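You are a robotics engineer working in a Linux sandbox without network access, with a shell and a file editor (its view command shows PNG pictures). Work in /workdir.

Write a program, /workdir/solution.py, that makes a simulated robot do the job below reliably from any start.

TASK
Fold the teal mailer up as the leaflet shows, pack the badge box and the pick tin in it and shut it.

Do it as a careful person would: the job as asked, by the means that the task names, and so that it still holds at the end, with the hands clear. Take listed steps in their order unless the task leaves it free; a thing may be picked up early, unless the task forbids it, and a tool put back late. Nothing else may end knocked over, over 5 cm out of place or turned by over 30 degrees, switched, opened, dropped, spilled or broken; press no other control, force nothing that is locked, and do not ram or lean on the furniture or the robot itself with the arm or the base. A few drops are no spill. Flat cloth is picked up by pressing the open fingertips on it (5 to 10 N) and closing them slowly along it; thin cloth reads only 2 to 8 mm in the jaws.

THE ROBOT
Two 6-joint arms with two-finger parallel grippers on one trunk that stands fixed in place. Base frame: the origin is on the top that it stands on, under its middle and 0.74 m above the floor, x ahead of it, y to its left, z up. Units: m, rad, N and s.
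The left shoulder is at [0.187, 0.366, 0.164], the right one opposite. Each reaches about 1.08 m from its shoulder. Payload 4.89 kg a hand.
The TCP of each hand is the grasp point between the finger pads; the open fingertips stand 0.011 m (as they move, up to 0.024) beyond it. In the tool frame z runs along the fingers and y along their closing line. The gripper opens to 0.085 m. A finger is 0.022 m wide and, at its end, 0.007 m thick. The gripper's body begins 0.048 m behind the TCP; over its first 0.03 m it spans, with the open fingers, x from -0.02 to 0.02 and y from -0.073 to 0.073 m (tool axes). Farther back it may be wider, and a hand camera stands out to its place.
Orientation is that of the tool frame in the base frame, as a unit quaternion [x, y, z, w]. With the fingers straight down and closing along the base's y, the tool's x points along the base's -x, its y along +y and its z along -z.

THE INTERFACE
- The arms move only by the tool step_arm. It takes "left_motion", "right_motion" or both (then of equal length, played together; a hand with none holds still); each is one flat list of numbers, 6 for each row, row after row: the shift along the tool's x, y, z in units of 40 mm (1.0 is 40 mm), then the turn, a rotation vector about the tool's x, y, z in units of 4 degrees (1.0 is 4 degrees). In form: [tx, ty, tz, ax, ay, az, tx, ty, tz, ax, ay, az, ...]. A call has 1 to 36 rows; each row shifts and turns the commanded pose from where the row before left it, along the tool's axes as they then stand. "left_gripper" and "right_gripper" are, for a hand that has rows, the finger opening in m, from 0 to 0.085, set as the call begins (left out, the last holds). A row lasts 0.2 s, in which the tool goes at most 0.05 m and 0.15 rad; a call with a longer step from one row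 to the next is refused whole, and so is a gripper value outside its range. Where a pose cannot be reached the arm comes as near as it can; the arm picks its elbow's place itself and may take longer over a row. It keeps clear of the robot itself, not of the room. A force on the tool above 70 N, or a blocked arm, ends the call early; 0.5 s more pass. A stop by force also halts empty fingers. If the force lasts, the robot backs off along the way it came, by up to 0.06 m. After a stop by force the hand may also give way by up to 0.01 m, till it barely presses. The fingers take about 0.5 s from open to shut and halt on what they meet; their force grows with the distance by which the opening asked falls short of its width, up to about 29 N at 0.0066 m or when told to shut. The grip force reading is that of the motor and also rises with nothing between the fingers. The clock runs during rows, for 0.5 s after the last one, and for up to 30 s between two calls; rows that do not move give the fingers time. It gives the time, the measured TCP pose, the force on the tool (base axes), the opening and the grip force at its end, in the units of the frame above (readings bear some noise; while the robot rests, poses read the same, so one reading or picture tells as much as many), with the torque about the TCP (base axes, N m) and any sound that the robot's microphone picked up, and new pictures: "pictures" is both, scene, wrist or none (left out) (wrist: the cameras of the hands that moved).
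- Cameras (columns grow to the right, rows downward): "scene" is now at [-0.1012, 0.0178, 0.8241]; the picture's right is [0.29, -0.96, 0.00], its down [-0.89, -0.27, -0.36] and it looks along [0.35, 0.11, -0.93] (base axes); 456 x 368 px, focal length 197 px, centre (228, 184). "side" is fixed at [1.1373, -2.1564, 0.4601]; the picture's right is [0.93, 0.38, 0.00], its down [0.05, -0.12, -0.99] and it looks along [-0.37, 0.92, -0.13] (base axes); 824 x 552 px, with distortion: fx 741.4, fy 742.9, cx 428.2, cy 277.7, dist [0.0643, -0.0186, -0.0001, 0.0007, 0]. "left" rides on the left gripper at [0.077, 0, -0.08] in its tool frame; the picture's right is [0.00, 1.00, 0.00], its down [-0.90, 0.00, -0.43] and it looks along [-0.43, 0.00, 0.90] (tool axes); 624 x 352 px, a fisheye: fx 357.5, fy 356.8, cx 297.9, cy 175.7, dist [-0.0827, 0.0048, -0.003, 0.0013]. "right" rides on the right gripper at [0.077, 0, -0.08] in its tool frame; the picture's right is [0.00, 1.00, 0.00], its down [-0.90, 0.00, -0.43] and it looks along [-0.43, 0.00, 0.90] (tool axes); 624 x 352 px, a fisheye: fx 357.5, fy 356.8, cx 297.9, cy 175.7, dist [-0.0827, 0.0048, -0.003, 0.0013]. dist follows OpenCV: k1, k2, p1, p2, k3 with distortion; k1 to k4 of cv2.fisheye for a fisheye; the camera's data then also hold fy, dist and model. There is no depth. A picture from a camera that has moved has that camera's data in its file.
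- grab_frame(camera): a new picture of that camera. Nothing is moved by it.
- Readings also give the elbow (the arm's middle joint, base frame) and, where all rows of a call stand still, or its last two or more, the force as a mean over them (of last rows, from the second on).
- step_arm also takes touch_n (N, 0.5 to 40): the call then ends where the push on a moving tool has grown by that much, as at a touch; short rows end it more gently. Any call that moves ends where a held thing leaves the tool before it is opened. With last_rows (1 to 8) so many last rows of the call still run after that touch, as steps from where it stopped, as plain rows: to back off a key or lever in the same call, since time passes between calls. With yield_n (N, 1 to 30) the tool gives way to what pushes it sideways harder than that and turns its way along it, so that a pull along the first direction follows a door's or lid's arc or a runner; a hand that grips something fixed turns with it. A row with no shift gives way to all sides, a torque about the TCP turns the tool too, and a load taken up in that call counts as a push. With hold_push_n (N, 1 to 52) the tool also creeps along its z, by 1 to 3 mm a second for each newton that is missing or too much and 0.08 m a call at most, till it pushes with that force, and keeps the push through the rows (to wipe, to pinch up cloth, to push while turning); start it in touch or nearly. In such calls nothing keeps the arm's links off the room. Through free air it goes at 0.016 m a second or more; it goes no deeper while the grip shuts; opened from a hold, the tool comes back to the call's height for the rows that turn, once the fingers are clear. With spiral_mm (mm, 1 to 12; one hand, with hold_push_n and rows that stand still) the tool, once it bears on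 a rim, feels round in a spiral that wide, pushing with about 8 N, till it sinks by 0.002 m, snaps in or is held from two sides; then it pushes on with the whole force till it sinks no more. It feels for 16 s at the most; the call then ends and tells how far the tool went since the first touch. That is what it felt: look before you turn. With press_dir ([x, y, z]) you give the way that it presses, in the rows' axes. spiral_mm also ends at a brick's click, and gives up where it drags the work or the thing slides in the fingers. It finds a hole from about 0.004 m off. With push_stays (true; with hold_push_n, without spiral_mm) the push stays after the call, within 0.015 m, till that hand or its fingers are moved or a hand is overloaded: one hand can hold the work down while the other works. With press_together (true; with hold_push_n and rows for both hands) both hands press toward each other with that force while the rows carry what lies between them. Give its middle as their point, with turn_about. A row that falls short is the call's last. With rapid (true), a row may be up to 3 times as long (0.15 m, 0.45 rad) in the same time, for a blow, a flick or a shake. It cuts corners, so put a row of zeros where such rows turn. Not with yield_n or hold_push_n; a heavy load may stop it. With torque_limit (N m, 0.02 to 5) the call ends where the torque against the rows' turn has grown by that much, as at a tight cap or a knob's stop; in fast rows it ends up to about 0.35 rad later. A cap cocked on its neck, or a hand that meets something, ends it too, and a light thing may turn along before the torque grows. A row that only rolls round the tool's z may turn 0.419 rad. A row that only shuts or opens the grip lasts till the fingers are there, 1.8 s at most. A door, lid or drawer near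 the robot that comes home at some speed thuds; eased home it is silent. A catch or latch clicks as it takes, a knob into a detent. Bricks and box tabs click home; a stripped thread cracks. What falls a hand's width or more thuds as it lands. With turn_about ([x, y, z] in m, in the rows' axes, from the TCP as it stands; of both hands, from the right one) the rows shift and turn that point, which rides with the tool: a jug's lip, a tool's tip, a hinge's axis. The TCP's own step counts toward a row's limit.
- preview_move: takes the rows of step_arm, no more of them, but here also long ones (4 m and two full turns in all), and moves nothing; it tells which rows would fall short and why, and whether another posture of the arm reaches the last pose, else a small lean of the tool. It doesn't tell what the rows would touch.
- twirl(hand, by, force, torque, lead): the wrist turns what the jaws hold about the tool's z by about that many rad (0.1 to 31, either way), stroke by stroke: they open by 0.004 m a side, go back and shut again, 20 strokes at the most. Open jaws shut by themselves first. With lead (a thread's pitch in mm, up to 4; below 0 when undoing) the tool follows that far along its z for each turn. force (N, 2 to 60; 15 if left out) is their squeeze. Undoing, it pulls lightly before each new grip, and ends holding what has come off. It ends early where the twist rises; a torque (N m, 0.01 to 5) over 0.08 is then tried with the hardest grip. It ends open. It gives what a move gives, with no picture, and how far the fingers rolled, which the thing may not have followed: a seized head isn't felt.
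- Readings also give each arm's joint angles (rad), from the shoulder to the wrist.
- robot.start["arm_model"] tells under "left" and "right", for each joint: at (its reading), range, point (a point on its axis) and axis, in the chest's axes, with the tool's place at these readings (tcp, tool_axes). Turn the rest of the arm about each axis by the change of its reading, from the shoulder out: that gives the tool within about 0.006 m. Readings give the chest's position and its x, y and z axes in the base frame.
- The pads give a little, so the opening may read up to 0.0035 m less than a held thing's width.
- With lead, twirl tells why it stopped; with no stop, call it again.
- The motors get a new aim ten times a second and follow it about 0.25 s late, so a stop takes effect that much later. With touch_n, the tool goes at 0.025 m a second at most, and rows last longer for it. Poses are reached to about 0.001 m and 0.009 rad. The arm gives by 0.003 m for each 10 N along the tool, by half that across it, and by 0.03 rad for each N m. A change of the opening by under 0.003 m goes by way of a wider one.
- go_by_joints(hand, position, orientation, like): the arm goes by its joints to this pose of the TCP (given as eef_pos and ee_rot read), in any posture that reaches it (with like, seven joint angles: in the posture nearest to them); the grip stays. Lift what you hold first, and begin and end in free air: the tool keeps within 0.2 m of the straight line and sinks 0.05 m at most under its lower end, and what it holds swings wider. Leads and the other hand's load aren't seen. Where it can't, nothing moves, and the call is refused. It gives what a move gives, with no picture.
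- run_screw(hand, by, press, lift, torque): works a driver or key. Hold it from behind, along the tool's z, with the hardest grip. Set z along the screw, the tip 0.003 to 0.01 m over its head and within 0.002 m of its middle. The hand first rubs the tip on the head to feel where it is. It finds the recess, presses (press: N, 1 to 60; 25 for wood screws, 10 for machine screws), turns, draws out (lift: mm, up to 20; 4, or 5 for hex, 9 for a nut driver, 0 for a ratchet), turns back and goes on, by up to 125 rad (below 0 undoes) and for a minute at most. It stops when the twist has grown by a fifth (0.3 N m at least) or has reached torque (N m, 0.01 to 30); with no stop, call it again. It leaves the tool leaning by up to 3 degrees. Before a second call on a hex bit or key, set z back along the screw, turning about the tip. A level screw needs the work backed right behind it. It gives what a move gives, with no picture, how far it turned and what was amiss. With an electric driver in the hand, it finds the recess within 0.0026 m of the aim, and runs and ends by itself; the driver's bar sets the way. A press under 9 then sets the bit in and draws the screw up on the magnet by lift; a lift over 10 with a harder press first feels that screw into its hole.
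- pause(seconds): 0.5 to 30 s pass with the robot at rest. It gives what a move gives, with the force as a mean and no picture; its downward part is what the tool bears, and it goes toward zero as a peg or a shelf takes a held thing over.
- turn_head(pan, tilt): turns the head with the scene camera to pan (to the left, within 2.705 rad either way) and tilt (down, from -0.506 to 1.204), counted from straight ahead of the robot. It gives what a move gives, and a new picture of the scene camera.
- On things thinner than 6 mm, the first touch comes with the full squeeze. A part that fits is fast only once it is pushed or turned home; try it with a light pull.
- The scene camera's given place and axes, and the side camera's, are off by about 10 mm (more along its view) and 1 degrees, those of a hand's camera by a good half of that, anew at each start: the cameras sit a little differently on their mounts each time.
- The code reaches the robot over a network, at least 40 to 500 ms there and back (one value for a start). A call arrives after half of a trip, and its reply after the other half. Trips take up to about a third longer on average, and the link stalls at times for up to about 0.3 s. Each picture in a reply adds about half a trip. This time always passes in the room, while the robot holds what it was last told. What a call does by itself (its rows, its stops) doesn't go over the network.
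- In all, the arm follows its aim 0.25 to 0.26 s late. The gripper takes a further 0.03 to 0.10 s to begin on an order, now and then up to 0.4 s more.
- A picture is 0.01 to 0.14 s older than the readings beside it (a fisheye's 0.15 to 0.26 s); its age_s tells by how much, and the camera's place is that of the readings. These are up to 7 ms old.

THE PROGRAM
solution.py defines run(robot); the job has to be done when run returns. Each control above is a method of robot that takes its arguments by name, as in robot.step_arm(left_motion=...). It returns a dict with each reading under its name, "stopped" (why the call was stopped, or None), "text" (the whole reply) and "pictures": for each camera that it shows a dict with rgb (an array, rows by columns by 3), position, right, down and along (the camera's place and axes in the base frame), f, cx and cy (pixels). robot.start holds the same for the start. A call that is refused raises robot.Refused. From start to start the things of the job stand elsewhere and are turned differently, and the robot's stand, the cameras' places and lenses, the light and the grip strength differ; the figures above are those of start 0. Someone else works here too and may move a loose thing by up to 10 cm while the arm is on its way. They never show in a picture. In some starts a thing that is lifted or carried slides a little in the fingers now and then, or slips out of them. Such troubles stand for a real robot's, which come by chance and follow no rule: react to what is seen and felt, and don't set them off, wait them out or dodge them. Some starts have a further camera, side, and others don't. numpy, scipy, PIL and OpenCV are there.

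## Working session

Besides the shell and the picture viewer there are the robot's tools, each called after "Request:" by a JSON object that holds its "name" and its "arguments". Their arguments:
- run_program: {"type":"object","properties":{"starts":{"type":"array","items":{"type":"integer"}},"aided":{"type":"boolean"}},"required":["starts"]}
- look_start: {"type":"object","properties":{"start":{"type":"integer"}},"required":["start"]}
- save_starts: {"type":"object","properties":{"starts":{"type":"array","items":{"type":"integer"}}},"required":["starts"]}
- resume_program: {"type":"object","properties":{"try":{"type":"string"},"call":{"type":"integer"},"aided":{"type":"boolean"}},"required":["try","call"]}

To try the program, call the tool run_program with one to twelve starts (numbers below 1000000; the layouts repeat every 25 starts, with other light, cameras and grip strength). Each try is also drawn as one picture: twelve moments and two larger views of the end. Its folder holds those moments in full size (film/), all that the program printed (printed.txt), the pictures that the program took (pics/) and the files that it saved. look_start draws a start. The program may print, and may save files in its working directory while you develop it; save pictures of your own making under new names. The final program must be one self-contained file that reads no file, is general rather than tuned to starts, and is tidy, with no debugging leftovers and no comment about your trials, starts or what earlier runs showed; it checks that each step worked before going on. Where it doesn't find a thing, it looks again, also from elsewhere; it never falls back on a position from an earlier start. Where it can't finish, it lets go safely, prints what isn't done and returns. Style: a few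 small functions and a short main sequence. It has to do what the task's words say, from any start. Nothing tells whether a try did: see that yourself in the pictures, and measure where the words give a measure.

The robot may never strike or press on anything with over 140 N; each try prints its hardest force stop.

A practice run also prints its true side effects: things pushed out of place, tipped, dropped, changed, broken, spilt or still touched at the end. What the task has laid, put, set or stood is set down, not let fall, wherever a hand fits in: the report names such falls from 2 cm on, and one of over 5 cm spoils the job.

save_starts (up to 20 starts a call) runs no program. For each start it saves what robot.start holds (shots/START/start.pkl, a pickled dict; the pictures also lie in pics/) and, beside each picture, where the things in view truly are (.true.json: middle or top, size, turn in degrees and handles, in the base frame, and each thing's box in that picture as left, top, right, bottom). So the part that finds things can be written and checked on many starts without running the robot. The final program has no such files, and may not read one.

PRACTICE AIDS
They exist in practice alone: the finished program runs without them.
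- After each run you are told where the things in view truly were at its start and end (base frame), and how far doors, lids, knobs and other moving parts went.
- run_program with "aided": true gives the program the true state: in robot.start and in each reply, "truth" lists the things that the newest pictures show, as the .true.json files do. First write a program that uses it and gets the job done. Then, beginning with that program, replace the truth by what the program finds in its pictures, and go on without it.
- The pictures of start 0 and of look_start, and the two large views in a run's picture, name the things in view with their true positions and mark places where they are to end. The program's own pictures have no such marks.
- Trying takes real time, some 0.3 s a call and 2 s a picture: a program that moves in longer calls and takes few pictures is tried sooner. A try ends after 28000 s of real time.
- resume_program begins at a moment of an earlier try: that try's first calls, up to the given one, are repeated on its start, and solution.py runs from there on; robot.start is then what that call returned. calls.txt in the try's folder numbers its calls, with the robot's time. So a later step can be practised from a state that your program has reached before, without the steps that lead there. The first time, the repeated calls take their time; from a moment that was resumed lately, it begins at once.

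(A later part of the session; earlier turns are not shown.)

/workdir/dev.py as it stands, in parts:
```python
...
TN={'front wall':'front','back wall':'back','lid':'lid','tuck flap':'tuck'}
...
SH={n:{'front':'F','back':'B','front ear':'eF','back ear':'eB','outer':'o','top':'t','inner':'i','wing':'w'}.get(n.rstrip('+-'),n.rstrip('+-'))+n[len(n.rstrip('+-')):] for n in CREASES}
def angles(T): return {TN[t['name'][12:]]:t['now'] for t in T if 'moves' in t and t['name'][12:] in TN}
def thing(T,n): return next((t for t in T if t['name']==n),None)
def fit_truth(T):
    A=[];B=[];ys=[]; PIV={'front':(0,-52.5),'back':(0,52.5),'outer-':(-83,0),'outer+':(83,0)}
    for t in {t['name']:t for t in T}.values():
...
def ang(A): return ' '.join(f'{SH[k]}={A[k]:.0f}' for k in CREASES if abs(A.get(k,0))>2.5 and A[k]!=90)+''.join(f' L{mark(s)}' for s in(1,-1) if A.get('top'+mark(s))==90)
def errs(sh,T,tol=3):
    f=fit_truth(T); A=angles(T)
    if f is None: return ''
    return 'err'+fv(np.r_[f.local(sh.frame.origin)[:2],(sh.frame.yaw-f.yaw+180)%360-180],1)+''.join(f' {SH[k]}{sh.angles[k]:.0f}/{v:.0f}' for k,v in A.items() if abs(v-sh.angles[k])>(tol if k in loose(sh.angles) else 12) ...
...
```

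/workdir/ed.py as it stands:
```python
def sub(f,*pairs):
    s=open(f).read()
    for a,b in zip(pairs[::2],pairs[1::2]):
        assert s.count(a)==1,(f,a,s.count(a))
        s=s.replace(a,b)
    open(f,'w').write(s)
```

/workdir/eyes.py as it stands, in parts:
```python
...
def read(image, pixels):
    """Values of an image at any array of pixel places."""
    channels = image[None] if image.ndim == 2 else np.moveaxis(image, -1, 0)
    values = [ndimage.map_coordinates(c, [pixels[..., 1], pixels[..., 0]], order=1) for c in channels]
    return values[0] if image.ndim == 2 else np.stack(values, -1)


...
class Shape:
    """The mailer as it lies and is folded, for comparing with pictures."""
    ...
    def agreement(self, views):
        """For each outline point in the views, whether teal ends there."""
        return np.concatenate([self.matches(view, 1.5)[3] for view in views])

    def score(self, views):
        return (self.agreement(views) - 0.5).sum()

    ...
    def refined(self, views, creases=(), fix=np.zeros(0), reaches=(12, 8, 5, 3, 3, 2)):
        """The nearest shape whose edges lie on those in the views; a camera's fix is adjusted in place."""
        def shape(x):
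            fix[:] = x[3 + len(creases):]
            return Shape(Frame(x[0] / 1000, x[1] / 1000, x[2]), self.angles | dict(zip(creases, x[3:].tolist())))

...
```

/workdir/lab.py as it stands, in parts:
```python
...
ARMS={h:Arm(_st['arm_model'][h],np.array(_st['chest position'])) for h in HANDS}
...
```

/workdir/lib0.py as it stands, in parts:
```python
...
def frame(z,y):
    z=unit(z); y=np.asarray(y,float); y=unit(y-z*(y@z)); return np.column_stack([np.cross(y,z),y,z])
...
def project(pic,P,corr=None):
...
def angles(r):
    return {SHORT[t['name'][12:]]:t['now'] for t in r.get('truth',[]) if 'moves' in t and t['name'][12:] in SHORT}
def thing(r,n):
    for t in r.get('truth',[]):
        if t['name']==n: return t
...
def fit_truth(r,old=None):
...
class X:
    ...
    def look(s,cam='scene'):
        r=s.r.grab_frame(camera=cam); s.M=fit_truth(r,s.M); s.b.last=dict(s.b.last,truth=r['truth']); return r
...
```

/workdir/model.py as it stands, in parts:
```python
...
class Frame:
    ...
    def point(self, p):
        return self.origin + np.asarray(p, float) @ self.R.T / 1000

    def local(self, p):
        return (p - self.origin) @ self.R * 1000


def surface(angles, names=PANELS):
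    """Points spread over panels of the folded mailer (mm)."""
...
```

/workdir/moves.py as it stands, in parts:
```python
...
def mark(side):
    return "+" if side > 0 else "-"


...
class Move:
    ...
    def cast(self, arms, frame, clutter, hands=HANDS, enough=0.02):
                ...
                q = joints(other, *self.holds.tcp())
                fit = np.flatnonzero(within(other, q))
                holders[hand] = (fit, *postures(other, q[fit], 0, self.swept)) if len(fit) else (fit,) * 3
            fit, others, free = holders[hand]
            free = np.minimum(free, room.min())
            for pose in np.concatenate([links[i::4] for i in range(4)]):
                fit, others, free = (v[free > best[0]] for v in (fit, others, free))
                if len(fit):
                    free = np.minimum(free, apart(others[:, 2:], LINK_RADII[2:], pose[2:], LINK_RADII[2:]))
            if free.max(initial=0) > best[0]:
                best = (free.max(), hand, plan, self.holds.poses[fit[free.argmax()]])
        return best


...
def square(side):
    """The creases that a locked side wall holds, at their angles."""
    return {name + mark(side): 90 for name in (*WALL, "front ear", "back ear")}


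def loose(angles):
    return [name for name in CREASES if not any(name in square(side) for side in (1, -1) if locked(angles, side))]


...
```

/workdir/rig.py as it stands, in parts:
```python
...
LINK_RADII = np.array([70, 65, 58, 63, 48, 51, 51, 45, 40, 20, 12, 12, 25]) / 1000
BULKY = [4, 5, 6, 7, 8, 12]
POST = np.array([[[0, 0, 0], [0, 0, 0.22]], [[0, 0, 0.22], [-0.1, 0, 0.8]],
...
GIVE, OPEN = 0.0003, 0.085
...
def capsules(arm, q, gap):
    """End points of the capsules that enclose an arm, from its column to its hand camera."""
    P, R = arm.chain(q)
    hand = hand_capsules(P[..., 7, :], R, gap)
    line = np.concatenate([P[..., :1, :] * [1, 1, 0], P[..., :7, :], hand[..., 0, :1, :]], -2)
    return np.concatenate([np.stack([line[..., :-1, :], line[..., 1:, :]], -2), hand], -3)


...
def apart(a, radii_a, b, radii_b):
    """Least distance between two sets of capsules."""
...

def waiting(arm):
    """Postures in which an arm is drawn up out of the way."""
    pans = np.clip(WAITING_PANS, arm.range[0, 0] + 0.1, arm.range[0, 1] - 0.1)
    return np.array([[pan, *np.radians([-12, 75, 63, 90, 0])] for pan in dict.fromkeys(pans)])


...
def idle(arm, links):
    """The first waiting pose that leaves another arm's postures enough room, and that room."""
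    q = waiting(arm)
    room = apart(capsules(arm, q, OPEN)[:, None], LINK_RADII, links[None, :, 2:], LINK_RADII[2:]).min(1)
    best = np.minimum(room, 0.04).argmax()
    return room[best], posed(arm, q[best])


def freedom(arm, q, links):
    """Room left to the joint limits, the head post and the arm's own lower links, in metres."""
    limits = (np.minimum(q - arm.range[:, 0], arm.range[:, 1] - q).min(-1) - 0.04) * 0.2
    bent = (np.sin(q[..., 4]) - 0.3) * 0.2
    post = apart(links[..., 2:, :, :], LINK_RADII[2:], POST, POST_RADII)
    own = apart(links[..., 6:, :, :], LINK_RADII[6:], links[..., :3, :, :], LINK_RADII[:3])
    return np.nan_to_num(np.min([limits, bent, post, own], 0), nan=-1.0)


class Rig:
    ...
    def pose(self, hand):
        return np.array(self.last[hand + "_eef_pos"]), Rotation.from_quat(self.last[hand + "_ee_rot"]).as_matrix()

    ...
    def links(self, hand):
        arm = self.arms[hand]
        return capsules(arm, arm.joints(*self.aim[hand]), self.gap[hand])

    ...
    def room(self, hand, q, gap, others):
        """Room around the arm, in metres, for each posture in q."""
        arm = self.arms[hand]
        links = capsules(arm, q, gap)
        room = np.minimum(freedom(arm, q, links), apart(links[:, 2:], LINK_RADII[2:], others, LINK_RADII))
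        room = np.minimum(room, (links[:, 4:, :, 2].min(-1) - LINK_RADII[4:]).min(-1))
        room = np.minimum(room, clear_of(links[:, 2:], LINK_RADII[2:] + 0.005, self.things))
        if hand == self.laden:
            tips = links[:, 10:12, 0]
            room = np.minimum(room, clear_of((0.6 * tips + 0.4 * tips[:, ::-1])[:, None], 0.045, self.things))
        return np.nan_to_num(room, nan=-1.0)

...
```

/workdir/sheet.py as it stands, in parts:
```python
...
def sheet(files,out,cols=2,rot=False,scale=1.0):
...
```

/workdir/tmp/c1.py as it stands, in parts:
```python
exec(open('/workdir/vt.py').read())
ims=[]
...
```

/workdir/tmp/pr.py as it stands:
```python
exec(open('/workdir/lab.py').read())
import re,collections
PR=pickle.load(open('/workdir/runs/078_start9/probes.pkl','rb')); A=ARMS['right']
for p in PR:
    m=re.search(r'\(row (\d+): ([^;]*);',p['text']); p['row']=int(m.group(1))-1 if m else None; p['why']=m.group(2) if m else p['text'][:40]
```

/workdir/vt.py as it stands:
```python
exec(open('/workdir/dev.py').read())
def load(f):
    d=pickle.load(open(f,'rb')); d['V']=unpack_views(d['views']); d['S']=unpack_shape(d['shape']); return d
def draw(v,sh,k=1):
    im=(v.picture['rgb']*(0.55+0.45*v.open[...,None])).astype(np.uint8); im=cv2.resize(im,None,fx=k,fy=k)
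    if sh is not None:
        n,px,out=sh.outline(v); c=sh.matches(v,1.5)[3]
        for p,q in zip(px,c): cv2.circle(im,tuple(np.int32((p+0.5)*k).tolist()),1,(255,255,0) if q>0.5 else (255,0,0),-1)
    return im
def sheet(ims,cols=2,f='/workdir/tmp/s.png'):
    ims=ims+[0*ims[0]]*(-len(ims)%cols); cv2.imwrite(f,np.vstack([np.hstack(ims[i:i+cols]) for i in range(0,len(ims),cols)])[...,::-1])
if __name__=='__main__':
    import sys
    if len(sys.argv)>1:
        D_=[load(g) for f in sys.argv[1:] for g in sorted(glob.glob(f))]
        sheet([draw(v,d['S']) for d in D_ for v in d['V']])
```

```bash
cd /workdir; export OMP_NUM_THREADS=1 OPENBLAS_NUM_THREADS=1; cat > tmp/fitr.py <<'E'
exec(open('tmp/pr.py').read())
from scipy.optimize import minimize
def dist(a,b):
    p, q = a[..., :, None, 0, :], b[..., None, :, 0, :]
    d, e, r = a[..., :, None, 1, :] - p, b[..., None, :, 1, :] - q, p - q
    dd, ee, de, dr, er = dot(d, d), dot(e, e) + 1e-12, dot(d, e), dot(d, r), dot(e, r)
    s = np.clip((de * er - ee * dr) / (dd * ee - de * de + 1e-12), 0, 1)
    t = np.clip((de * s + er) / ee, 0, 1)
    s = np.clip((de * t - dr) / dd, 0, 1)
    return 1000*np.linalg.norm(r + s[..., None] * d - t[..., None] * e, axis=-1)
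R0=LINK_RADII*1000
for kind in (0,2):
    hit=[];free=[]
    for p in PR:
        if p['kind']!=kind: continue
        L=capsules(A,p['W'],p['gap']); Lo=capsules(ARMS['left'],p['ql'],p['gap'])
        D=dist(L[:,4:],L[:,:3]) if kind==0 else dist(L[:,2:],Lo)
        if kind==0: D[:,:2,2]=999
        if p['row'] is None: free.append(D[-1]); free.append(D[-6])
        else: hit.append(D[p['row']]); free.append(D[max(p['row']-1,0)])
    hit=np.array(hit); free=np.array(free); lo=4 if kind==0 else 2
    def cl(D,r): return (D-r[lo:,None]-r[None,:D.shape[-1]]).reshape(len(D),-1)
    def loss(r): return 10*np.sum(np.maximum(cl(hit,r).min(1)+1,0)**2)+np.sum(np.minimum(cl(free,r).min(1),0)**2)*0.3+0.3*np.sum((r-R0)**2)
    r=minimize(loss,R0+5,method='Powell').x
    print(kind,len(hit),len(free),'r',r.round()); print(' d',(r-R0).round())
    for nm,D in(('hit',hit),('free',free)):
        for rr in (R0,r): print(' ',nm,np.percentile(cl(D,rr).min(1),[0,5,25,50,75,95,100]).round())
    c=cl(hit,R0); k=c.argmin(1); n=hit.shape[-1]
    for kk in sorted(set(k)): 
        f=cl(free,R0); print('   pair',kk//n+lo,kk%n,'n',(k==kk).sum(),'hit',np.percentile(c.min(1)[k==kk],[0,50,100]).round(),'free min',f[:,kk].min().round())
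E
python tmp/fitr.py
```

```text
0 123 123 r [70. 85. 68. 63. 48. 51. 51. 45. 55. 31. 15. 20. 18.]
 d [-0. 20. 10.  0. -0. -0. -0. -0. 15. 11.  3.  8. -7.]
  hit [-3.  0. 10. 17. 23. 30. 35.]
  hit [-27. -19. -11.  -7.  -3.   0.   2.]
  free [-0.  6. 14. 22. 28. 35. 40.]
  free [-22. -14.  -6.  -3.   1.   5.   7.]
   pair 8 1 n 8 hit [26. 29. 35.] free min 27.0
   pair 9 0 n 1 hit [14. 14. 14.] free min 17.0
   pair 9 1 n 33 hit [11. 22. 32.] free min 12.0
   pair 10 0 n 4 hit [ 4. 13. 16.] free min 8.0
   pair 10 1 n 20 hit [-2. 20. 24.] free min 2.0
   pair 10 2 n 1 hit [16. 16. 16.] free min 21.0
   pair 11 0 n 4 hit [12. 17. 19.] free min 17.0
   pair 11 1 n 16 hit [ 0. 19. 31.] free min 5.0
   pair 12 0 n 1 hit [14. 14. 14.] free min 12.0
   pair 12 1 n 34 hit [-3.  7. 17.] free min -0.0
   pair 12 2 n 1 hit [13. 13. 13.] free min 16.0
2 146 254 r [70. 65. 92. 65. 64. 61. 54. 37. 36. 13.  9. 14. 18.]
 d [-0. -0. 34.  2. 16. 10.  3. -8. -4. -7. -3.  2. -7.]
  hit [-45. -21.  -8.  -1.   7.  19.  31.]
  hit [-40. -30. -19. -12.  -6.   2.  12.]
  free [-53. -22.  -7.   1.  11.  23.  36.]
  free [-42. -24. -13.  -5.   4.  17.  30.]
   pair 2 5 n 1 hit [20. 20. 20.] free min 24.0
   pair 2 6 n 1 hit [14. 14. 14.] free min 1.0
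   pair 2 12 n 2 hit [27. 29. 31.] free min 22.0
   pair 3 5 n 1 hit [-4. -4. -4.] free min 1.0
   pair 3 6 n 5 hit [-8. 16. 24.] free min -4.0
   pair 3 12 n 2 hit [-6.  4. 13.] free min -3.0
   pair 4 4 n 2 hit [4. 6. 7.] free min 5.0
   pair 4 5 n 2 hit [-1.  5. 11.] free min 2.0
   pair 4 6 n 7 hit [-11.  -1.   9.] free min -4.0
   pair 4 7 n 2 hit [-12. -12. -12.] free min -7.0
   pair 4 9 n 6 hit [-6. -1.  2.] free min 1.0
   pair 5 4 n 4 hit [-7.  1. 24.] free min -3.0
   pair 5 5 n 19 hit [-8.  7. 22.] free min -4.0
   pair 5 6 n 11 hit [-6.  4. 25.] free min -20.0
   pair 5 7 n 8 hit [-15.  -1.   2.] free min -18.0
   pair 5 9 n 1 hit [0. 0. 0.] free min -2.0
   pair 5 10 n 6 hit [-15.  -3.  10.] free min -11.0
   pair 5 11 n 3 hit [-4. -1. 10.] free min 1.0
   pair 5 12 n 5 hit [-13.  -3.   3.] free min -14.0
   pair 6 6 n 10 hit [-26. -15.  13.] free min -20.0
   pair 6 7 n 4 hit [-28. -23.  -2.] free min -19.0
   pair 6 9 n 1 hit [-3. -3. -3.] free min -7.0
   pair 6 10 n 6 hit [-18. -13.   2.] free min -13.0
   pair 6 12 n 5 hit [-22. -18.  -8.] free min -20.0
   pair 7 5 n 1 hit [4. 4. 4.] free min 6.0
   pair 7 6 n 2 hit [-19. -19. -18.] free min -9.0
   pair 7 12 n 2 hit [-45. -33. -22.] free min -52.0
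   pair 8 5 n 1 hit [12. 12. 12.] free min 15.0
   pair 9 4 n 1 hit [18. 18. 18.] free min -2.0
   pair 9 5 n 2 hit [9. 9. 9.] free min 13.0
   pair 9 6 n 2 hit [-7. -4. -1.] free min -2.0
   pair 10 3 n 1 hit [11. 11. 11.] free min 17.0
   pair 10 4 n 1 hit [-19. -19. -19.] free min -1.0
   pair 10 5 n 1 hit [-0. -0. -0.] free min 6.0
   pair 10 6 n 3 hit [-17. -13.  -2.] free min -8.0
   pair 10 9 n 1 hit [-6. -6. -6.] free min -18.0
   pair 11 4 n 1 hit [2. 2. 2.] free min 14.0
   pair 11 5 n 1 hit [1. 1. 1.] free min 20.0
   pair 11 6 n 3 hit [-2. -1.  4.] free min 2.0
   pair 11 11 n 1 hit [4. 4. 4.] free min -7.0
   pair 12 4 n 3 hit [-17. -12.   1.] free min -5.0
   pair 12 5 n 3 hit [-7. -5. 10.] free min -18.0
   pair 12 6 n 1 hit [-22. -22. -22.] free min -20.0
   pair 12 12 n 1 hit [-8. -8. -8.] free min -24.0
```

```bash
cd /workdir; export OMP_NUM_THREADS=1 OPENBLAS_NUM_THREADS=1; for f in kin rig model moves eyes table plan job dev; do cp $f.py tmp/${f}_v5.py; done
python - <<'E'
from ed import sub
sub('rig.py','BULKY = [','BERTHS = LINK_RADII + np.array([18, 32, 22, 12, 13, 11, 6, 0, 2, 0, 0, 0, -3]) / 1000\nBULKY = [',
'''def waiting(arm):''','''def berth(a, b):
    """Room between two arms beyond what the robot itself keeps."""
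    return apart(a[..., 2:, :, :], BERTHS[2:], b, BERTHS)


def waiting(arm):''',
'room = apart(capsules(arm, q, OPEN)[:, None], LINK_RADII, links[None, :, 2:], LINK_RADII[2:]).min(1)','room = berth(links[None], capsules(arm, q, OPEN)[:, None]).min(1)',
'own = apart(links[..., 6:, :, :], LINK_RADII[6:], links[..., :3, :, :], LINK_RADII[:3])','own = apart(links[..., 6:, :, :], BERTHS[6:], links[..., :3, :, :], BERTHS[:3])',
'apart(links[:, 2:], LINK_RADII[2:], others, LINK_RADII))','berth(links, others))')
sub('moves.py','apart(others[:, 2:], LINK_RADII[2:], pose[2:], LINK_RADII[2:])','berth(pose, others)')
E
(python mock.py 1 4 9 19 0 1 2 3 5 6 7 8 10 11 12 13 14 15 16 17 18 20 21 22 23 24 > tmp/mock1.txt 2>&1 &) ; ls runs/076_start4/ | head -100
```

```text
calls.txt
film.png
log.txt
printed.txt
solution.py
state0053.pkl
state0085.pkl
state0125.pkl
state0160.pkl
state0180.pkl
state0200.pkl
state0220.pkl
state0236.pkl
state0257.pkl
state0313.pkl
state0372.pkl
state0409.pkl
state0434.pkl
state0457.pkl
state0480.pkl
state0499.pkl
state0519.pkl
state0553.pkl
v0030_01survey.pkl
v0053_02calib.pkl
v0062_03hover.pkl
v0085_04look.pkl
v0093_05hover.pkl
v0115_06look.pkl
v0120_07look.pkl
v0125_08look.pkl
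v0134_09hover.pkl
v0160_10look.pkl
v0168_11hover.pkl
v0180_12look.pkl
v0189_13hover.pkl
v0200_14look.pkl
v0208_15hover.pkl
v0220_16look.pkl
v0227_17hover.pkl
v0236_18look.pkl
v0244_19hover.pkl
v0257_20look.pkl
v0266_21hover.pkl
v0308_22look.pkl
v0313_23look.pkl
v0321_24hover.pkl
v0362_25look.pkl
v0367_26look.pkl
v0372_27look.pkl
v0409_28look.pkl
v0409_29pack.pkl
v0434_30look.pkl
v0434_31pack.pkl
v0443_32hover.pkl
v0457_33look.pkl
v0466_34hover.pkl
v0480_35look.pkl
v0487_36hover.pkl
v0499_37look.pkl
v0506_38hover.pkl
v0519_39look.pkl
v0527_40hover.pkl
v0543_41look.pkl
v0548_42look.pkl
v0553_43look.pkl
v0560_44hover.pkl
v0578_45look.pkl
v0583_46look.pkl
v0588_47look.pkl
```

```bash
cd /workdir; export OMP_NUM_THREADS=1 OPENBLAS_NUM_THREADS=1; cat runs/076_start4/printed.txt | cut -c1-260; python vt.py runs/076_start4/v0480_35look.pkl runs/076_start4/v0519_39look.pkl runs/076_start4/v0578_45look.pkl
```

```text
survey 10 (0.296 -0.003 112) err(-1.3 6.1 0.1) leaflet (-0.165 0.038 93) badge(0.227 -0.269 63) pick (0.381 0.350 156) pan (-170 170) (-170 170) | cal 8 err(-0.2 -0.5 0.3) (99 99 98 98 98 97 98 98)
53 tuck l12 -> 99% (48) err(-1.3 0.0 0.3) tuck=39
85 B r34 -> 91% (2 5 57) err(-1.3 -0.2 0.0) lid6/1 eB--2/-11 eB+-4/-11 B83/86 -> 93% (1 7 125) err(-1.2 -0.5 -0.0) lid5/1 eB--7/-11 -> 92% (0 18 160) err(-0.9 -0.3 -0.0) B=86 tuck=10
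125 F r26 -> 97% (91) err(-1.7 1.6 0.3) o--4/0 F=88
160 eB- r24 NOFIT 28% (7) err(0.4 0.1 -0.0) F88/70 eB-86/80 B85/80 t-3/0 eB-=80
180 eF+ l36 -> 94% (29) err(-2.0 -0.2 0.5) eF+83/86 eF+=86
200 eF- r25 -> 83% (20) err(-1.4 0.6 -0.1) F75/78 i-4/-0 eF-=87
220 slide l94 -> 95% () err(-1.5 -1.0 0.3) lid4/0 F81/88 (0.367 -0.003 79)
236 eB+ l26 -> 82% (23) err(-1.8 -0.6 0.2) eF+79/75 F81/84 eB+=82
257 wall+ l16 -> 89% (0 3) err(-1.4 -1.3 -0.1) lid6/1 F79/83 -> 86% (36 7) err(-1.2 -1.1 0.0) lid5/1 eF-90/87 F79/83 eB-83/80 B80/83 F=83 B=83 L+
313 wall- r30 -> 92% (0 4) err(-1.1 -1.4 0.2) lid6/1 -> 88% (170 4) err(-1.6 0.2 0.3) lid4/1 -> 87% (258 2) err(-1.2 0.5 0.2) lid4/1 F=85 B=82 L-
372 pack badge l (0.222 -0.271 63) to box -> 83% () err(-1.1 0.2 0.4) lid5/1 packed 1 badge(3 -7 12 -0 0) pick (352 67 8 63 0)
409 pack pick  l (0.374 0.351 143) to box -> 83% () err(-1.1 0.2 0.4) lid5/1 packed 2 badge(3 -7 12 -0 0) pick (3 -8 28 -0 0)
434 w+ l79 -> 88% (25) err(-1.5 1.3 0.1) lid3/-1 w+=75
457 w+ l88 -> 81% (28) err(-0.9 6.1 0.2) w+=97
480 w- r76 -> 85% (33) err(-1.0 0.6 0.3) lid3/-1 w-=81
499 w- r82 -> 75% (24) err(-0.4 8.6 0.2) F93/85 w-=98
519 bend r53 MOVED? err(-0.2 -0.1 0.0) B92/88 -> 82% (91) err(-0.2 6.8 0.0) w+101/97 lid-7/1 -> 80% (175) err(-1.1 6.0 0.2) w-101/98 lid-7/1 -> 78% (222) err(-0.2 0.8 0.3) w+101/97 lid-2/1 tuck=53
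553 shut r23 -> 92% (42 0) err(-1.0 0.8 0.3) lid122/93 -> 92% (84 0) err(-1.4 0.7 0.2) lid122/93 tuck53/86 -> 91% (126 0) err(-1.0 0.8 0.4) lid122/93 tuck68/86 lid=93 tuck=86
The mailer is folded, packed and shut.
real 1824 sim 1091 calls 588
```

View /workdir/tmp/s.png

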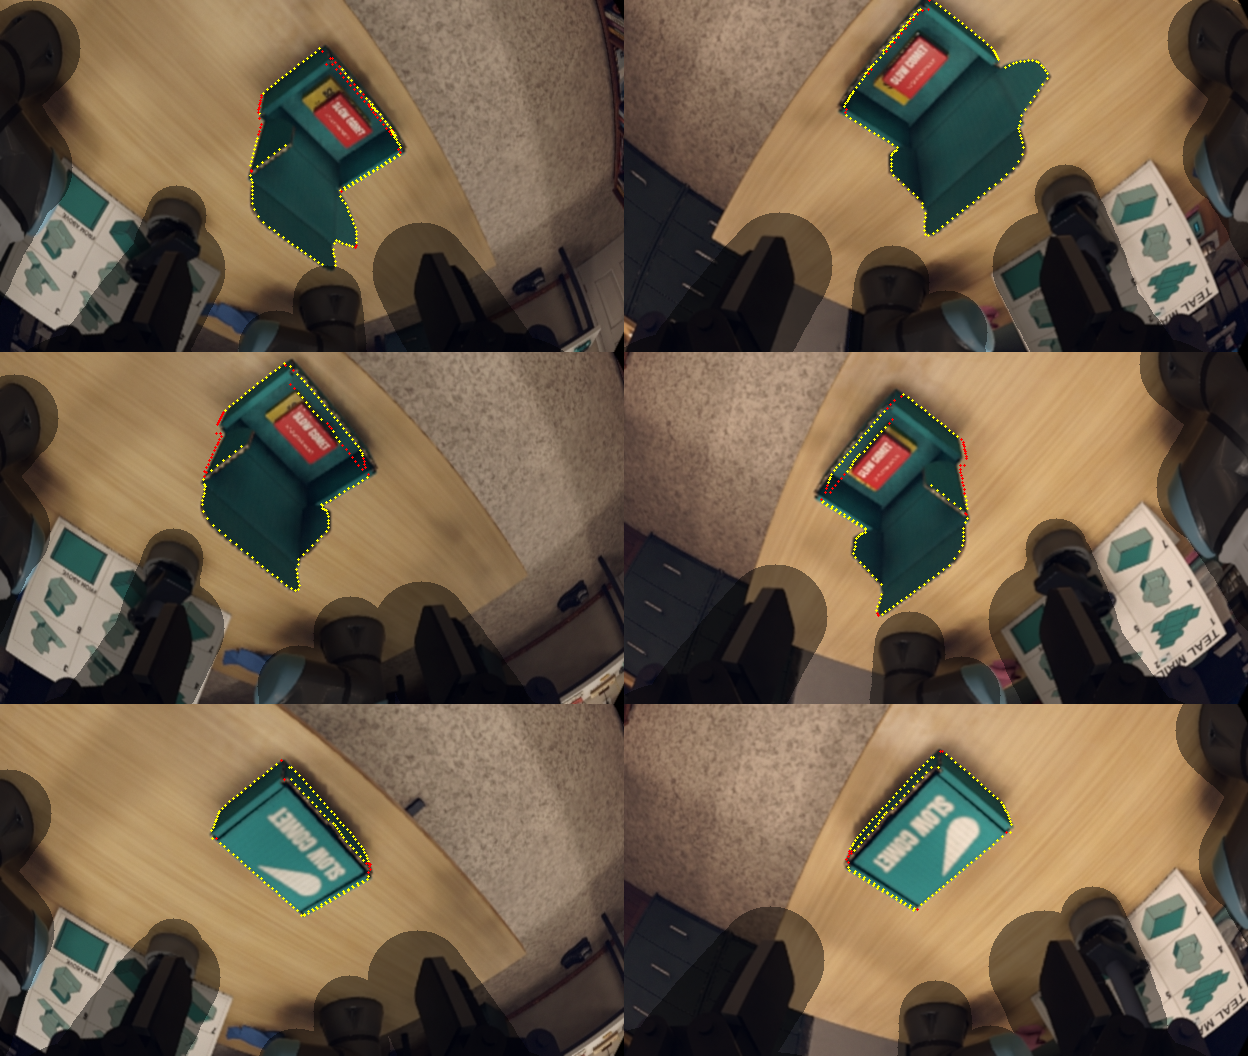

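```bash
cd /workdir; export OMP_NUM_THREADS=1 OPENBLAS_NUM_THREADS=1; cat > tmp/ev.py <<'E'
import sys; _argv=sys.argv; sys.argv=sys.argv[:1]
exec(open('/workdir/vt.py').read())
def true_shape(d):
    T=d['truth']; f=fit_truth(T); A=d['S'].angles|{k:float(v)+1e-3 for k,v in angles(T).items()}
    for s in (1,-1):
        if A['outer'+mark(s)]>80 and A['top'+mark(s)]+A['inner'+mark(s)]>160: A|=square(s)
    return Shape(f,A)
def looks(pat='runs/076_start*/v*look.pkl'):
    for f in sorted(glob.glob(pat)):
        d=load(f); d['f']=f; d['tag']=f.split('start')[1].replace('/v',':').split('_')[0]
        if fit_truth(d['truth']): d['T']=true_shape(d); yield d
E
cat > tmp/e1.py <<'E'
exec(open('tmp/ev.py').read())
for d in looks('runs/076_start4/v*look.pkl'):
    V=d['V']; T=d['T']; r=T.refined(V,loose(T.angles),reaches=(3,3,2))
    print(d['tag'],d['changed'],'score est %.0f true %.0f refined %.0f n %d'%(d['S'].score(V),T.score(V),r.score(V),len(r.agreement(V))),errs(r,d['truth'],2))
print(ang({k:v-1e-2 for k,v in angles(d['truth']).items()}))
E
python tmp/e1.py; cat tmp/mock1.txt
```

```text
4:0085 ['tuck'] score est 169 true 162 refined 169 n 344 err(-1.3 0.1 0.3)
4:0115 ['back', 'lid', 'tuck'] score est 152 true 176 refined 184 n 387 err(-1.3 -0.2 0.0) eB--14/-11
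4:0120 ['back', 'lid', 'tuck'] score est 169 true 177 refined 174 n 402 err(-1.1 -0.8 0.0) w+-2/0 w--2/1 o+-2/0 eB--14/-11
4:0125 ['back', 'lid', 'tuck'] score est 141 true 146 refined 151 n 377 err(-0.4 -0.2 -0.0) w+-3/0
4:0160 ['front'] score est 223 true 183 refined 225 n 472 err(-1.6 1.7 0.3) F85/88 o+-3/-0 o--5/0
4:0180 ['back ear-'] score est -99 true 156 refined 179 n 396 err(-1.2 0.2 0.3) lid4/1 B77/80 o--2/-0
4:0200 ['front ear+'] score est 178 true 134 refined 176 n 400 err(-2.0 -0.2 0.4) lid3/1 eF+83/86
4:0220 ['front ear-'] score est 143 true 97 refined 120 n 458 err(-1.4 0.5 -0.1) lid4/1 eF+83/86 B78/80
4:0236 [] score est 187 true 124 refined 203 n 445 err(-1.6 -0.2 0.3) lid3/0 eF+83/86 o+-2/0 o--4/0
4:0257 ['back ear+'] score est 130 true 84 refined 102 n 445 err(-1.9 -0.6 0.1) lid3/0 eF+72/75 eB-82/80 eB+79/82 B71/73
4:0308 ['front', 'back'] score est 146 true 59 refined 163 n 427 err(-1.5 0.0 0.3) lid5/1
4:0313 ['front', 'back'] score est 136 true 152 refined 156 n 387 err(-0.0 0.3 0.6) tuck8/10 lid4/1 w--2/1
4:0362 ['front', 'back'] score est 141 true 37 refined 140 n 347 err(-1.2 -1.4 0.2) lid7/1
4:0367 ['front', 'back'] score est 110 true 50 refined 102 n 337 err(-2.0 -0.0 0.4) lid3/1 w--2/1
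4:0372 ['front', 'back'] score est 122 true 103 refined 121 n 321 err(0.4 1.0 0.3) w+-3/0
4:0409 [] score est 129 true 30 refined 131 n 396 err(-1.0 0.2 0.4) lid5/1
4:0434 [] score est 132 true 40 refined 132 n 396 err(-1.1 0.2 0.4) lid5/1
4:0457 ['wing+'] score est 138 true 73 refined 137 n 359 err(-1.3 1.3 0.1) lid3/-1 F82/85
4:0480 ['wing+'] score est 108 true -30 refined 66 n 344 err(-0.9 0.5 0.0) lid1/-1 F88/85
4:0499 ['wing-'] score est 115 true 42 refined 108 n 333 err(-0.8 0.6 0.3) lid2/-1 F82/85
4:0519 ['wing-'] score est 83 true -43 refined 15 n 343 err(-0.7 -2.0 0.7) lid-5/-1
4:0543 ['tuck'] score est 111 true -46 refined -56 n 359 err(-0.6 -2.4 0.4) tuck51/53
4:0548 ['tuck'] score est 64 true -17 refined 40 n 265 err(-1.6 0.5 -0.3)
4:0553 ['tuck'] score est 94 true 48 refined 56 n 314 err(0.6 1.4 0.8) lid7/1
4:0578 ['lid', 'tuck'] score est 114 true 52 refined 42 n 223 err(-1.0 -2.3 0.3)
4:0583 ['lid', 'tuck'] score est 98 true 100 refined 76 n 232 err(-1.6 0.6 0.3)
4:0588 ['lid', 'tuck'] score est 98 true 109 refined 105 n 242 err(-0.0 1.7 0.4)
F=85 B=90 lid=93 tuck=86 eF+=89 t+=93 eF-=89 eB-=89 w-=98 o-=89 t-=93 i-=86
4 OK slides 1 robot 664 cpu 21 | (0.301 0.001 112) r4 tuck, r27 back, r28 front, r22 eB-, l41 eF+, r27 eF-, l116 SLIDE(0.364 0.029 77), l29 eB+, l16 wall+, r31 wall-, badge:l pack, pick :l pack, l70 wing+, r70 wing-, r49 bend, r26 shut,
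```

```bash
cd /workdir; export OMP_NUM_THREADS=1 OPENBLAS_NUM_THREADS=1; cat >> tmp/ev.py <<'E'
def crop(v,sh,k=3,w=105):
    c=np.int32(v.project(sh.frame.point(surface(sh.angles))).mean(0)); im=draw(v,sh,k); im=np.pad(im,((w*k,w*k),(w*k,w*k),(0,0)))
    im=im[c[1]*k:(c[1]+2*w)*k,c[0]*k:(c[0]+2*w)*k]; return np.uint8(255*(im/255)**0.7)
E
cat > tmp/e2.py <<'E'
exec(open('tmp/ev.py').read())
ims=[]
for n in('0519','0409'):
  for d in looks(f'runs/076_start4/v{n}*look.pkl'):
    print(ang(d['T'].angles),thing(d['truth'],'teal mailer'))
    ims+=[crop(v,d['T'],3,120) for v in d['V']]
sheet(ims)
E
python tmp/e2.py
```

```text
F=85 B=92 tuck=12 w+=97 w-=98 L+ L- {'name': 'teal mailer', 'centre': [0.345, -0.002, 0.002], 'size': [0.166, 0.105, 0.003], 'yaw': 81.0, 'tilt': 0, 'foot_top_z': [0.0, 0.003]}
F=83 B=82 tuck=10 L+ L- {'name': 'teal mailer', 'centre': [0.372, -0.004, 0.002], 'size': [0.166, 0.105, 0.003], 'yaw': 78.0, 'tilt': 0, 'foot_top_z': [0.0, 0.003]}
```

View /workdir/tmp/s.png

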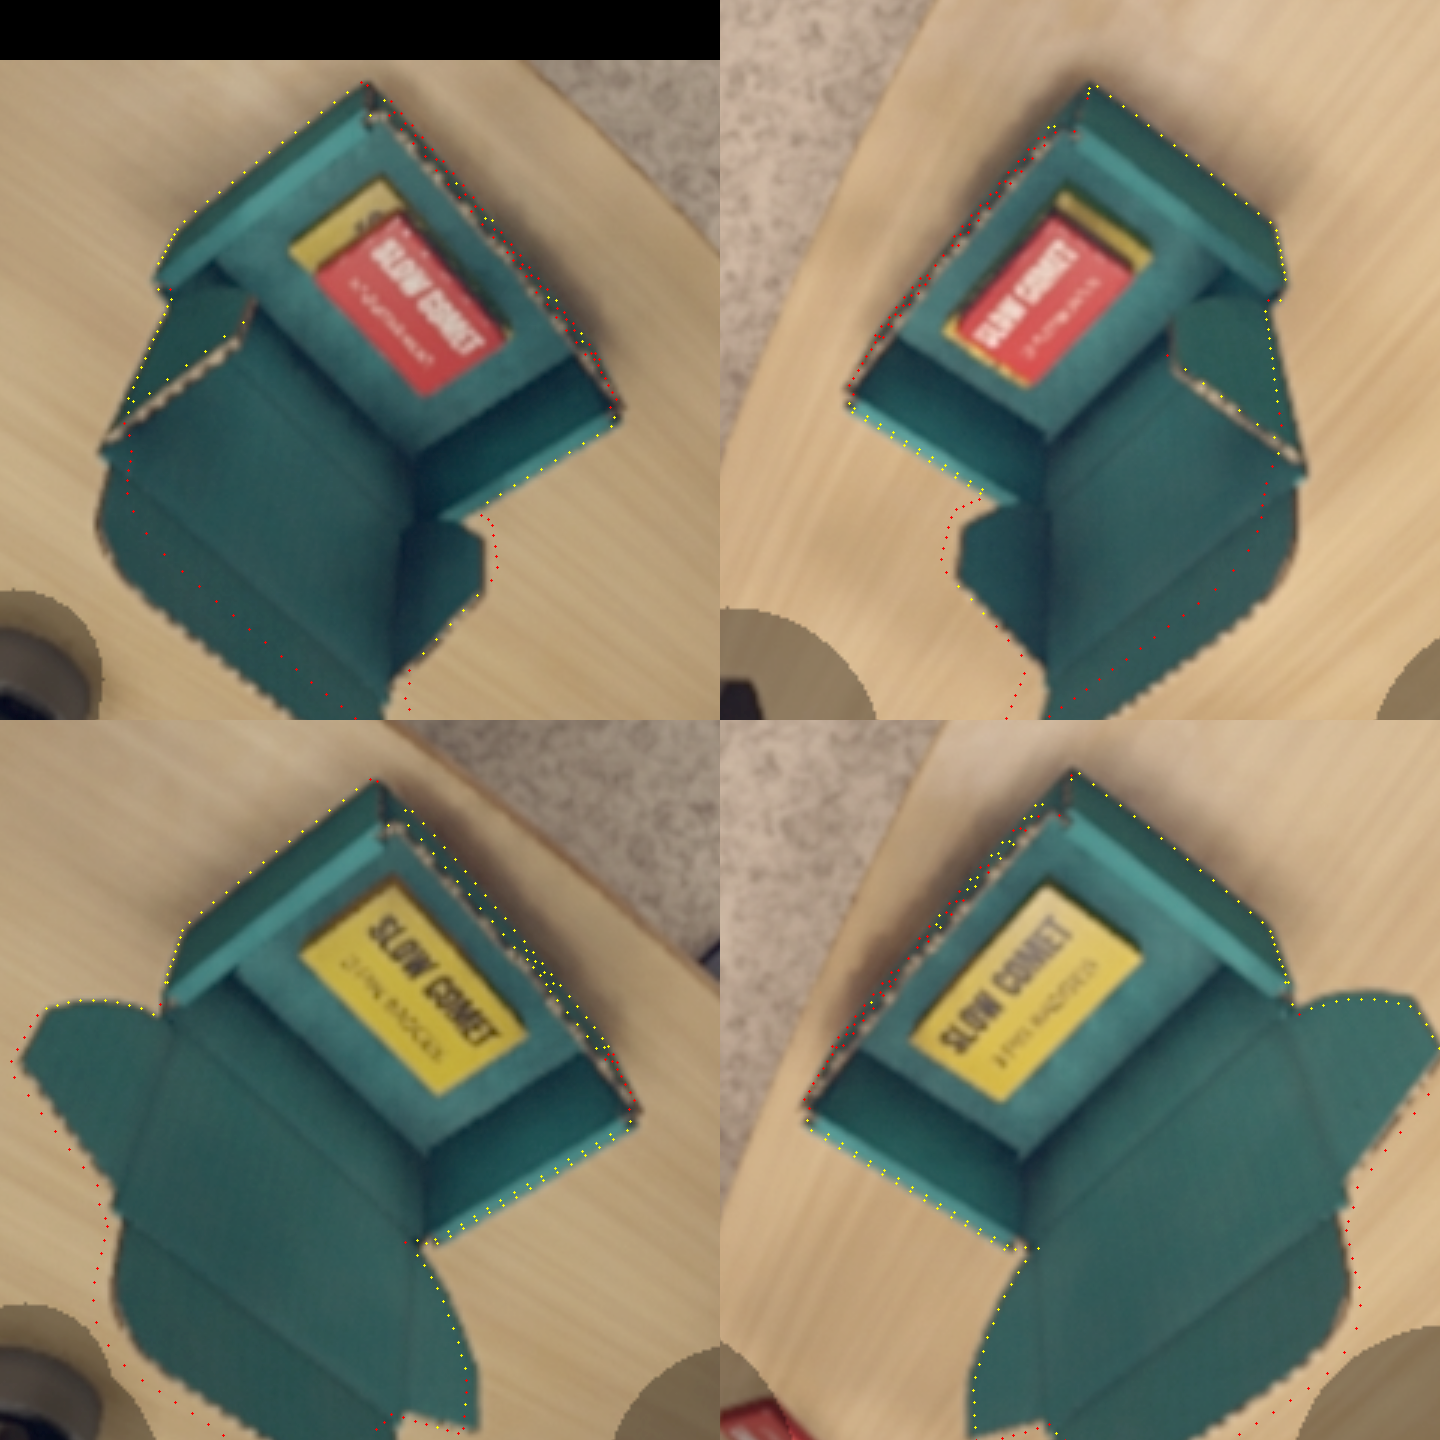

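```bash
cd /workdir; export OMP_NUM_THREADS=1 OPENBLAS_NUM_THREADS=1; cat > tmp/e2.py <<'E'
exec(open('tmp/ev.py').read())
for n in('0519','0409','0236'):
  for d in looks(f'runs/076_start4/v{n}*look.pkl'):
    f=d['T'].frame; A=d['T'].angles
    for t in {t['name']:t for t in d['truth']}.values():
        k=TN.get(t['name'][12:])
        if k in('back','lid','tuck','front'): print(n,k,t['now'],fv(f.local(np.array(t['pivot'])),1),'model',fv(on(k,A,[*PANELS[k][1],0]),1), t if n=='0236' and k=='lid' else '')
    print(ang(d['S'].angles))
E
python tmp/e2.py; cat tmp/mock1.txt
```

```text
0519 tuck 11.8 (-0.2 60.8 162.0) model (0.0 50.5 162.5) 
0519 lid -1.4 (-0.3 54.7 60.0) model (0.0 50.9 60.5) 
0519 front 84.8 (-0.2 -52.7 2.0) model (0.0 -52.5 1.5) 
F=93 B=92 lid=-3 tuck=11 w+=97 w-=96 L+ L-
0409 tuck 10.4 (0.3 66.4 162.0) model (0.0 74.6 161.0) 
0409 lid 0.8 (-0.1 58.2 60.0) model (0.0 61.1 59.9) 
F=83 B=82 lid=5 tuck=10 L+ L-
0236 tuck 10.0 (-0.1 86.2 159.0) model (0.0 93.9 157.1) 
0236 lid 0.5 (-0.0 64.8 59.0) model (0.0 68.0 58.4) {'name': 'teal mailer lid', 'centre': [0.292, 0.011, 0.109], 'moves': 'turns', 'axis': [0.19, 0.98, 0.0], 'pivot': [0.303, 0.009, 0.059], 'now': 0.5, 'shut_open': [90.0, 0.0]}
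0236 front 88.0 (0.2 -52.3 2.0) model (0.0 -52.5 1.5) 
F=81 B=75 lid=4 tuck=10 eF+=83 eB+=-11 eF-=85 eB-=78
4 OK slides 1 robot 664 cpu 21 | (0.301 0.001 112) r4 tuck, r27 back, r28 front, r22 eB-, l41 eF+, r27 eF-, l116 SLIDE(0.364 0.029 77), l29 eB+, l16 wall+, r31 wall-, badge:l pack, pick :l pack, l70 wing+, r70 wing-, r49 bend, r26 shut,
```

```bash
cd /workdir; export OMP_NUM_THREADS=1 OPENBLAS_NUM_THREADS=1; python - <<'E'
from ed import sub
sub('dev.py',"def angles(T): return {TN[t['name'][12:]]:t['now'] for t in T if 'moves' in t and t['name'][12:] in TN}",
"""def angles(T):
    A={TN[t['name'][12:]]:t['now'] for t in T if 'moves' in t and t['name'][12:] in TN}; l=thing(T,'teal mailer lid'); f='back' not in A and l and fit_truth(T)
    if f: p=f.local(np.array(l['pivot'])); A['back']=float(np.degrees(np.arctan2(p[2]-1.5,p[1]-52.5)))
    return A""")
E
cat > tmp/e1.py <<'E'
exec(open('tmp/ev.py').read())
for d in looks():
    V=d['V']; T=d['T']; free=[c for c in loose(T.angles) if c in('front','back','tuck') or T.angles[c]>20]; r=T.refined(V,free,reaches=(3,3,2))
    print(d['tag'],d['changed'],'score est %.0f true %.0f refined %.0f n %d'%(d['S'].score(V),T.score(V),r.score(V),len(r.agreement(V))),errs(r,d['truth'],2))
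E
python tmp/e1.py; cat tmp/mock1.txt
```

```text
19:0072 [] score est 192 true 190 refined 192 n 394 err(-0.3 -0.2 -0.2)
19:0103 ['tuck'] score est 179 true 175 refined 178 n 360 err(0.1 0.2 -0.1)
19:0134 ['back', 'lid', 'tuck'] score est 162 true 182 refined 182 n 391 err(-0.4 -0.3 -0.2)
19:0139 ['back', 'lid', 'tuck'] score est 173 true 179 refined 181 n 396 err(0.2 0.2 -0.3)
19:0144 ['back', 'lid', 'tuck'] score est 165 true 172 refined 171 n 391 err(0.2 -0.3 -0.1)
19:0171 ['front'] score est 215 true 214 refined 216 n 458 err(0.5 -0.1 -0.1)
19:0181 ['front'] score est 207 true 203 refined 203 n 446 err(-0.7 -0.0 -0.3)
19:0191 ['front'] score est 207 true 206 refined 205 n 446 err(-0.6 0.1 -0.3)
4:0085 ['tuck'] score est 169 true 162 refined 168 n 344 err(-1.2 0.1 0.3)
4:0115 ['back', 'lid', 'tuck'] score est 152 true 176 refined 180 n 388 err(-1.3 -0.4 0.1)
4:0120 ['back', 'lid', 'tuck'] score est 169 true 177 refined 180 n 399 err(-1.4 -0.9 0.1)
4:0125 ['back', 'lid', 'tuck'] score est 141 true 146 refined 153 n 397 err(-0.2 -0.2 -0.0)
4:0160 ['front'] score est 223 true 183 refined 193 n 470 err(-1.5 1.8 0.2) F85/88
4:0180 ['back ear-'] score est -99 true 156 refined 171 n 392 err(-1.3 -0.3 0.4) tuck13/10
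4:0200 ['front ear+'] score est 178 true 132 refined 174 n 401 err(-2.1 -0.3 0.4) eF+83/86
4:0220 ['front ear-'] score est 143 true 97 refined 136 n 451 err(-1.7 1.0 -0.2) tuck13/10 eF+83/86
4:0236 [] score est 187 true 178 refined 201 n 445 err(-1.5 -0.4 0.3) tuck12/10 eF+83/86
4:0257 ['back ear+'] score est 130 true 84 refined 131 n 395 err(-1.7 -0.5 0.2) eF-85/87 eF+72/75 F82/84 eB+79/82
4:0308 ['front', 'back'] score est 146 true 124 refined 160 n 426 err(-1.3 0.1 0.4) tuck13/10
4:0313 ['front', 'back'] score est 136 true 152 refined 158 n 386 err(-0.3 0.2 0.6)
4:0362 ['front', 'back'] score est 141 true 124 refined 161 n 378 err(-1.0 0.2 0.1)
4:0367 ['front', 'back'] score est 110 true 93 refined 100 n 343 err(-1.9 0.3 0.2) tuck13/10
4:0372 ['front', 'back'] score est 122 true 133 refined 115 n 330 err(0.5 1.2 0.5)
4:0409 [] score est 129 true 115 refined 130 n 396 err(-0.8 0.4 0.3) tuck13/10
4:0434 [] score est 132 true 122 refined 132 n 396 err(-0.8 0.3 0.3) tuck13/10
4:0457 ['wing+'] score est 138 true 134 refined 138 n 358 err(-1.2 1.4 0.1) F82/85
4:0480 ['wing+'] score est 108 true 64 refined 67 n 341 err(-0.8 0.9 -0.1) F89/85
4:0499 ['wing-'] score est 115 true 112 refined 119 n 330 err(-0.8 0.6 0.3) tuck14/12 F82/85
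4:0519 ['wing-'] score est 83 true 37 refined 47 n 359 err(-0.2 -1.5 0.5) tuck15/12
4:0543 ['tuck'] score est 111 true 91 refined 59 n 367 err(-0.4 -2.6 0.2) w-101/98 w+101/97
4:0548 ['tuck'] score est 64 true 73 refined 97 n 301 err(-1.4 0.3 -0.1) tuck50/53
4:0553 ['tuck'] score est 94 true 83 refined 85 n 324 err(0.1 1.3 0.3) w+99/97
4:0578 ['lid', 'tuck'] score est 114 true 52 refined 42 n 223 err(-1.0 -2.3 0.3)
4:0583 ['lid', 'tuck'] score est 98 true 100 refined 76 n 232 err(-1.6 0.6 0.3)
4:0588 ['lid', 'tuck'] score est 98 true 109 refined 105 n 242 err(-0.0 1.7 0.4)
9:0072 [] score est 171 true 163 refined 171 n 360 err(0.2 0.6 -0.1)
9:0101 ['tuck'] score est 162 true 156 refined 162 n 331 err(-0.0 0.5 -0.1)
9:0128 ['back', 'lid', 'tuck'] score est 134 true 156 refined 163 n 348 err(0.1 0.2 -0.1)
9:0134 ['back', 'lid', 'tuck'] score est 150 true 145 refined 159 n 373 err(0.7 1.0 -0.1) tuck9/12
9:0139 ['back', 'lid', 'tuck'] score est 121 true 125 refined 131 n 345 err(-0.1 0.8 0.0)
9:0170 ['front'] score est 198 true 174 refined 167 n 425 err(0.5 2.6 -0.3) F85/88
9:0190 ['back ear-'] score est 181 true 151 refined 178 n 408 err(0.7 2.1 -0.1) F85/88
9:0211 ['back ear-'] score est 180 true 144 refined 176 n 408 err(0.5 2.1 -0.2) F85/88
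9:0230 ['back ear-'] score est 186 true 155 refined 179 n 410 err(0.7 2.1 -0.1) F85/88
9:0250 ['back ear-'] score est 178 true 158 refined 172 n 406 err(0.8 1.9 -0.2) F85/88
9:0270 ['back ear-'] score est 182 true 150 refined 171 n 408 err(0.8 2.1 -0.2) F85/88
4 OK slides 1 robot 664 cpu 21 | (0.301 0.001 112) r4 tuck, r27 back, r28 front, r22 eB-, l41 eF+, r27 eF-, l116 SLIDE(0.364 0.029 77), l29 eB+, l16 wall+, r31 wall-, badge:l pack, pick :l pack, l70 wing+, r70 wing-, r49 bend, r26 shut,
```

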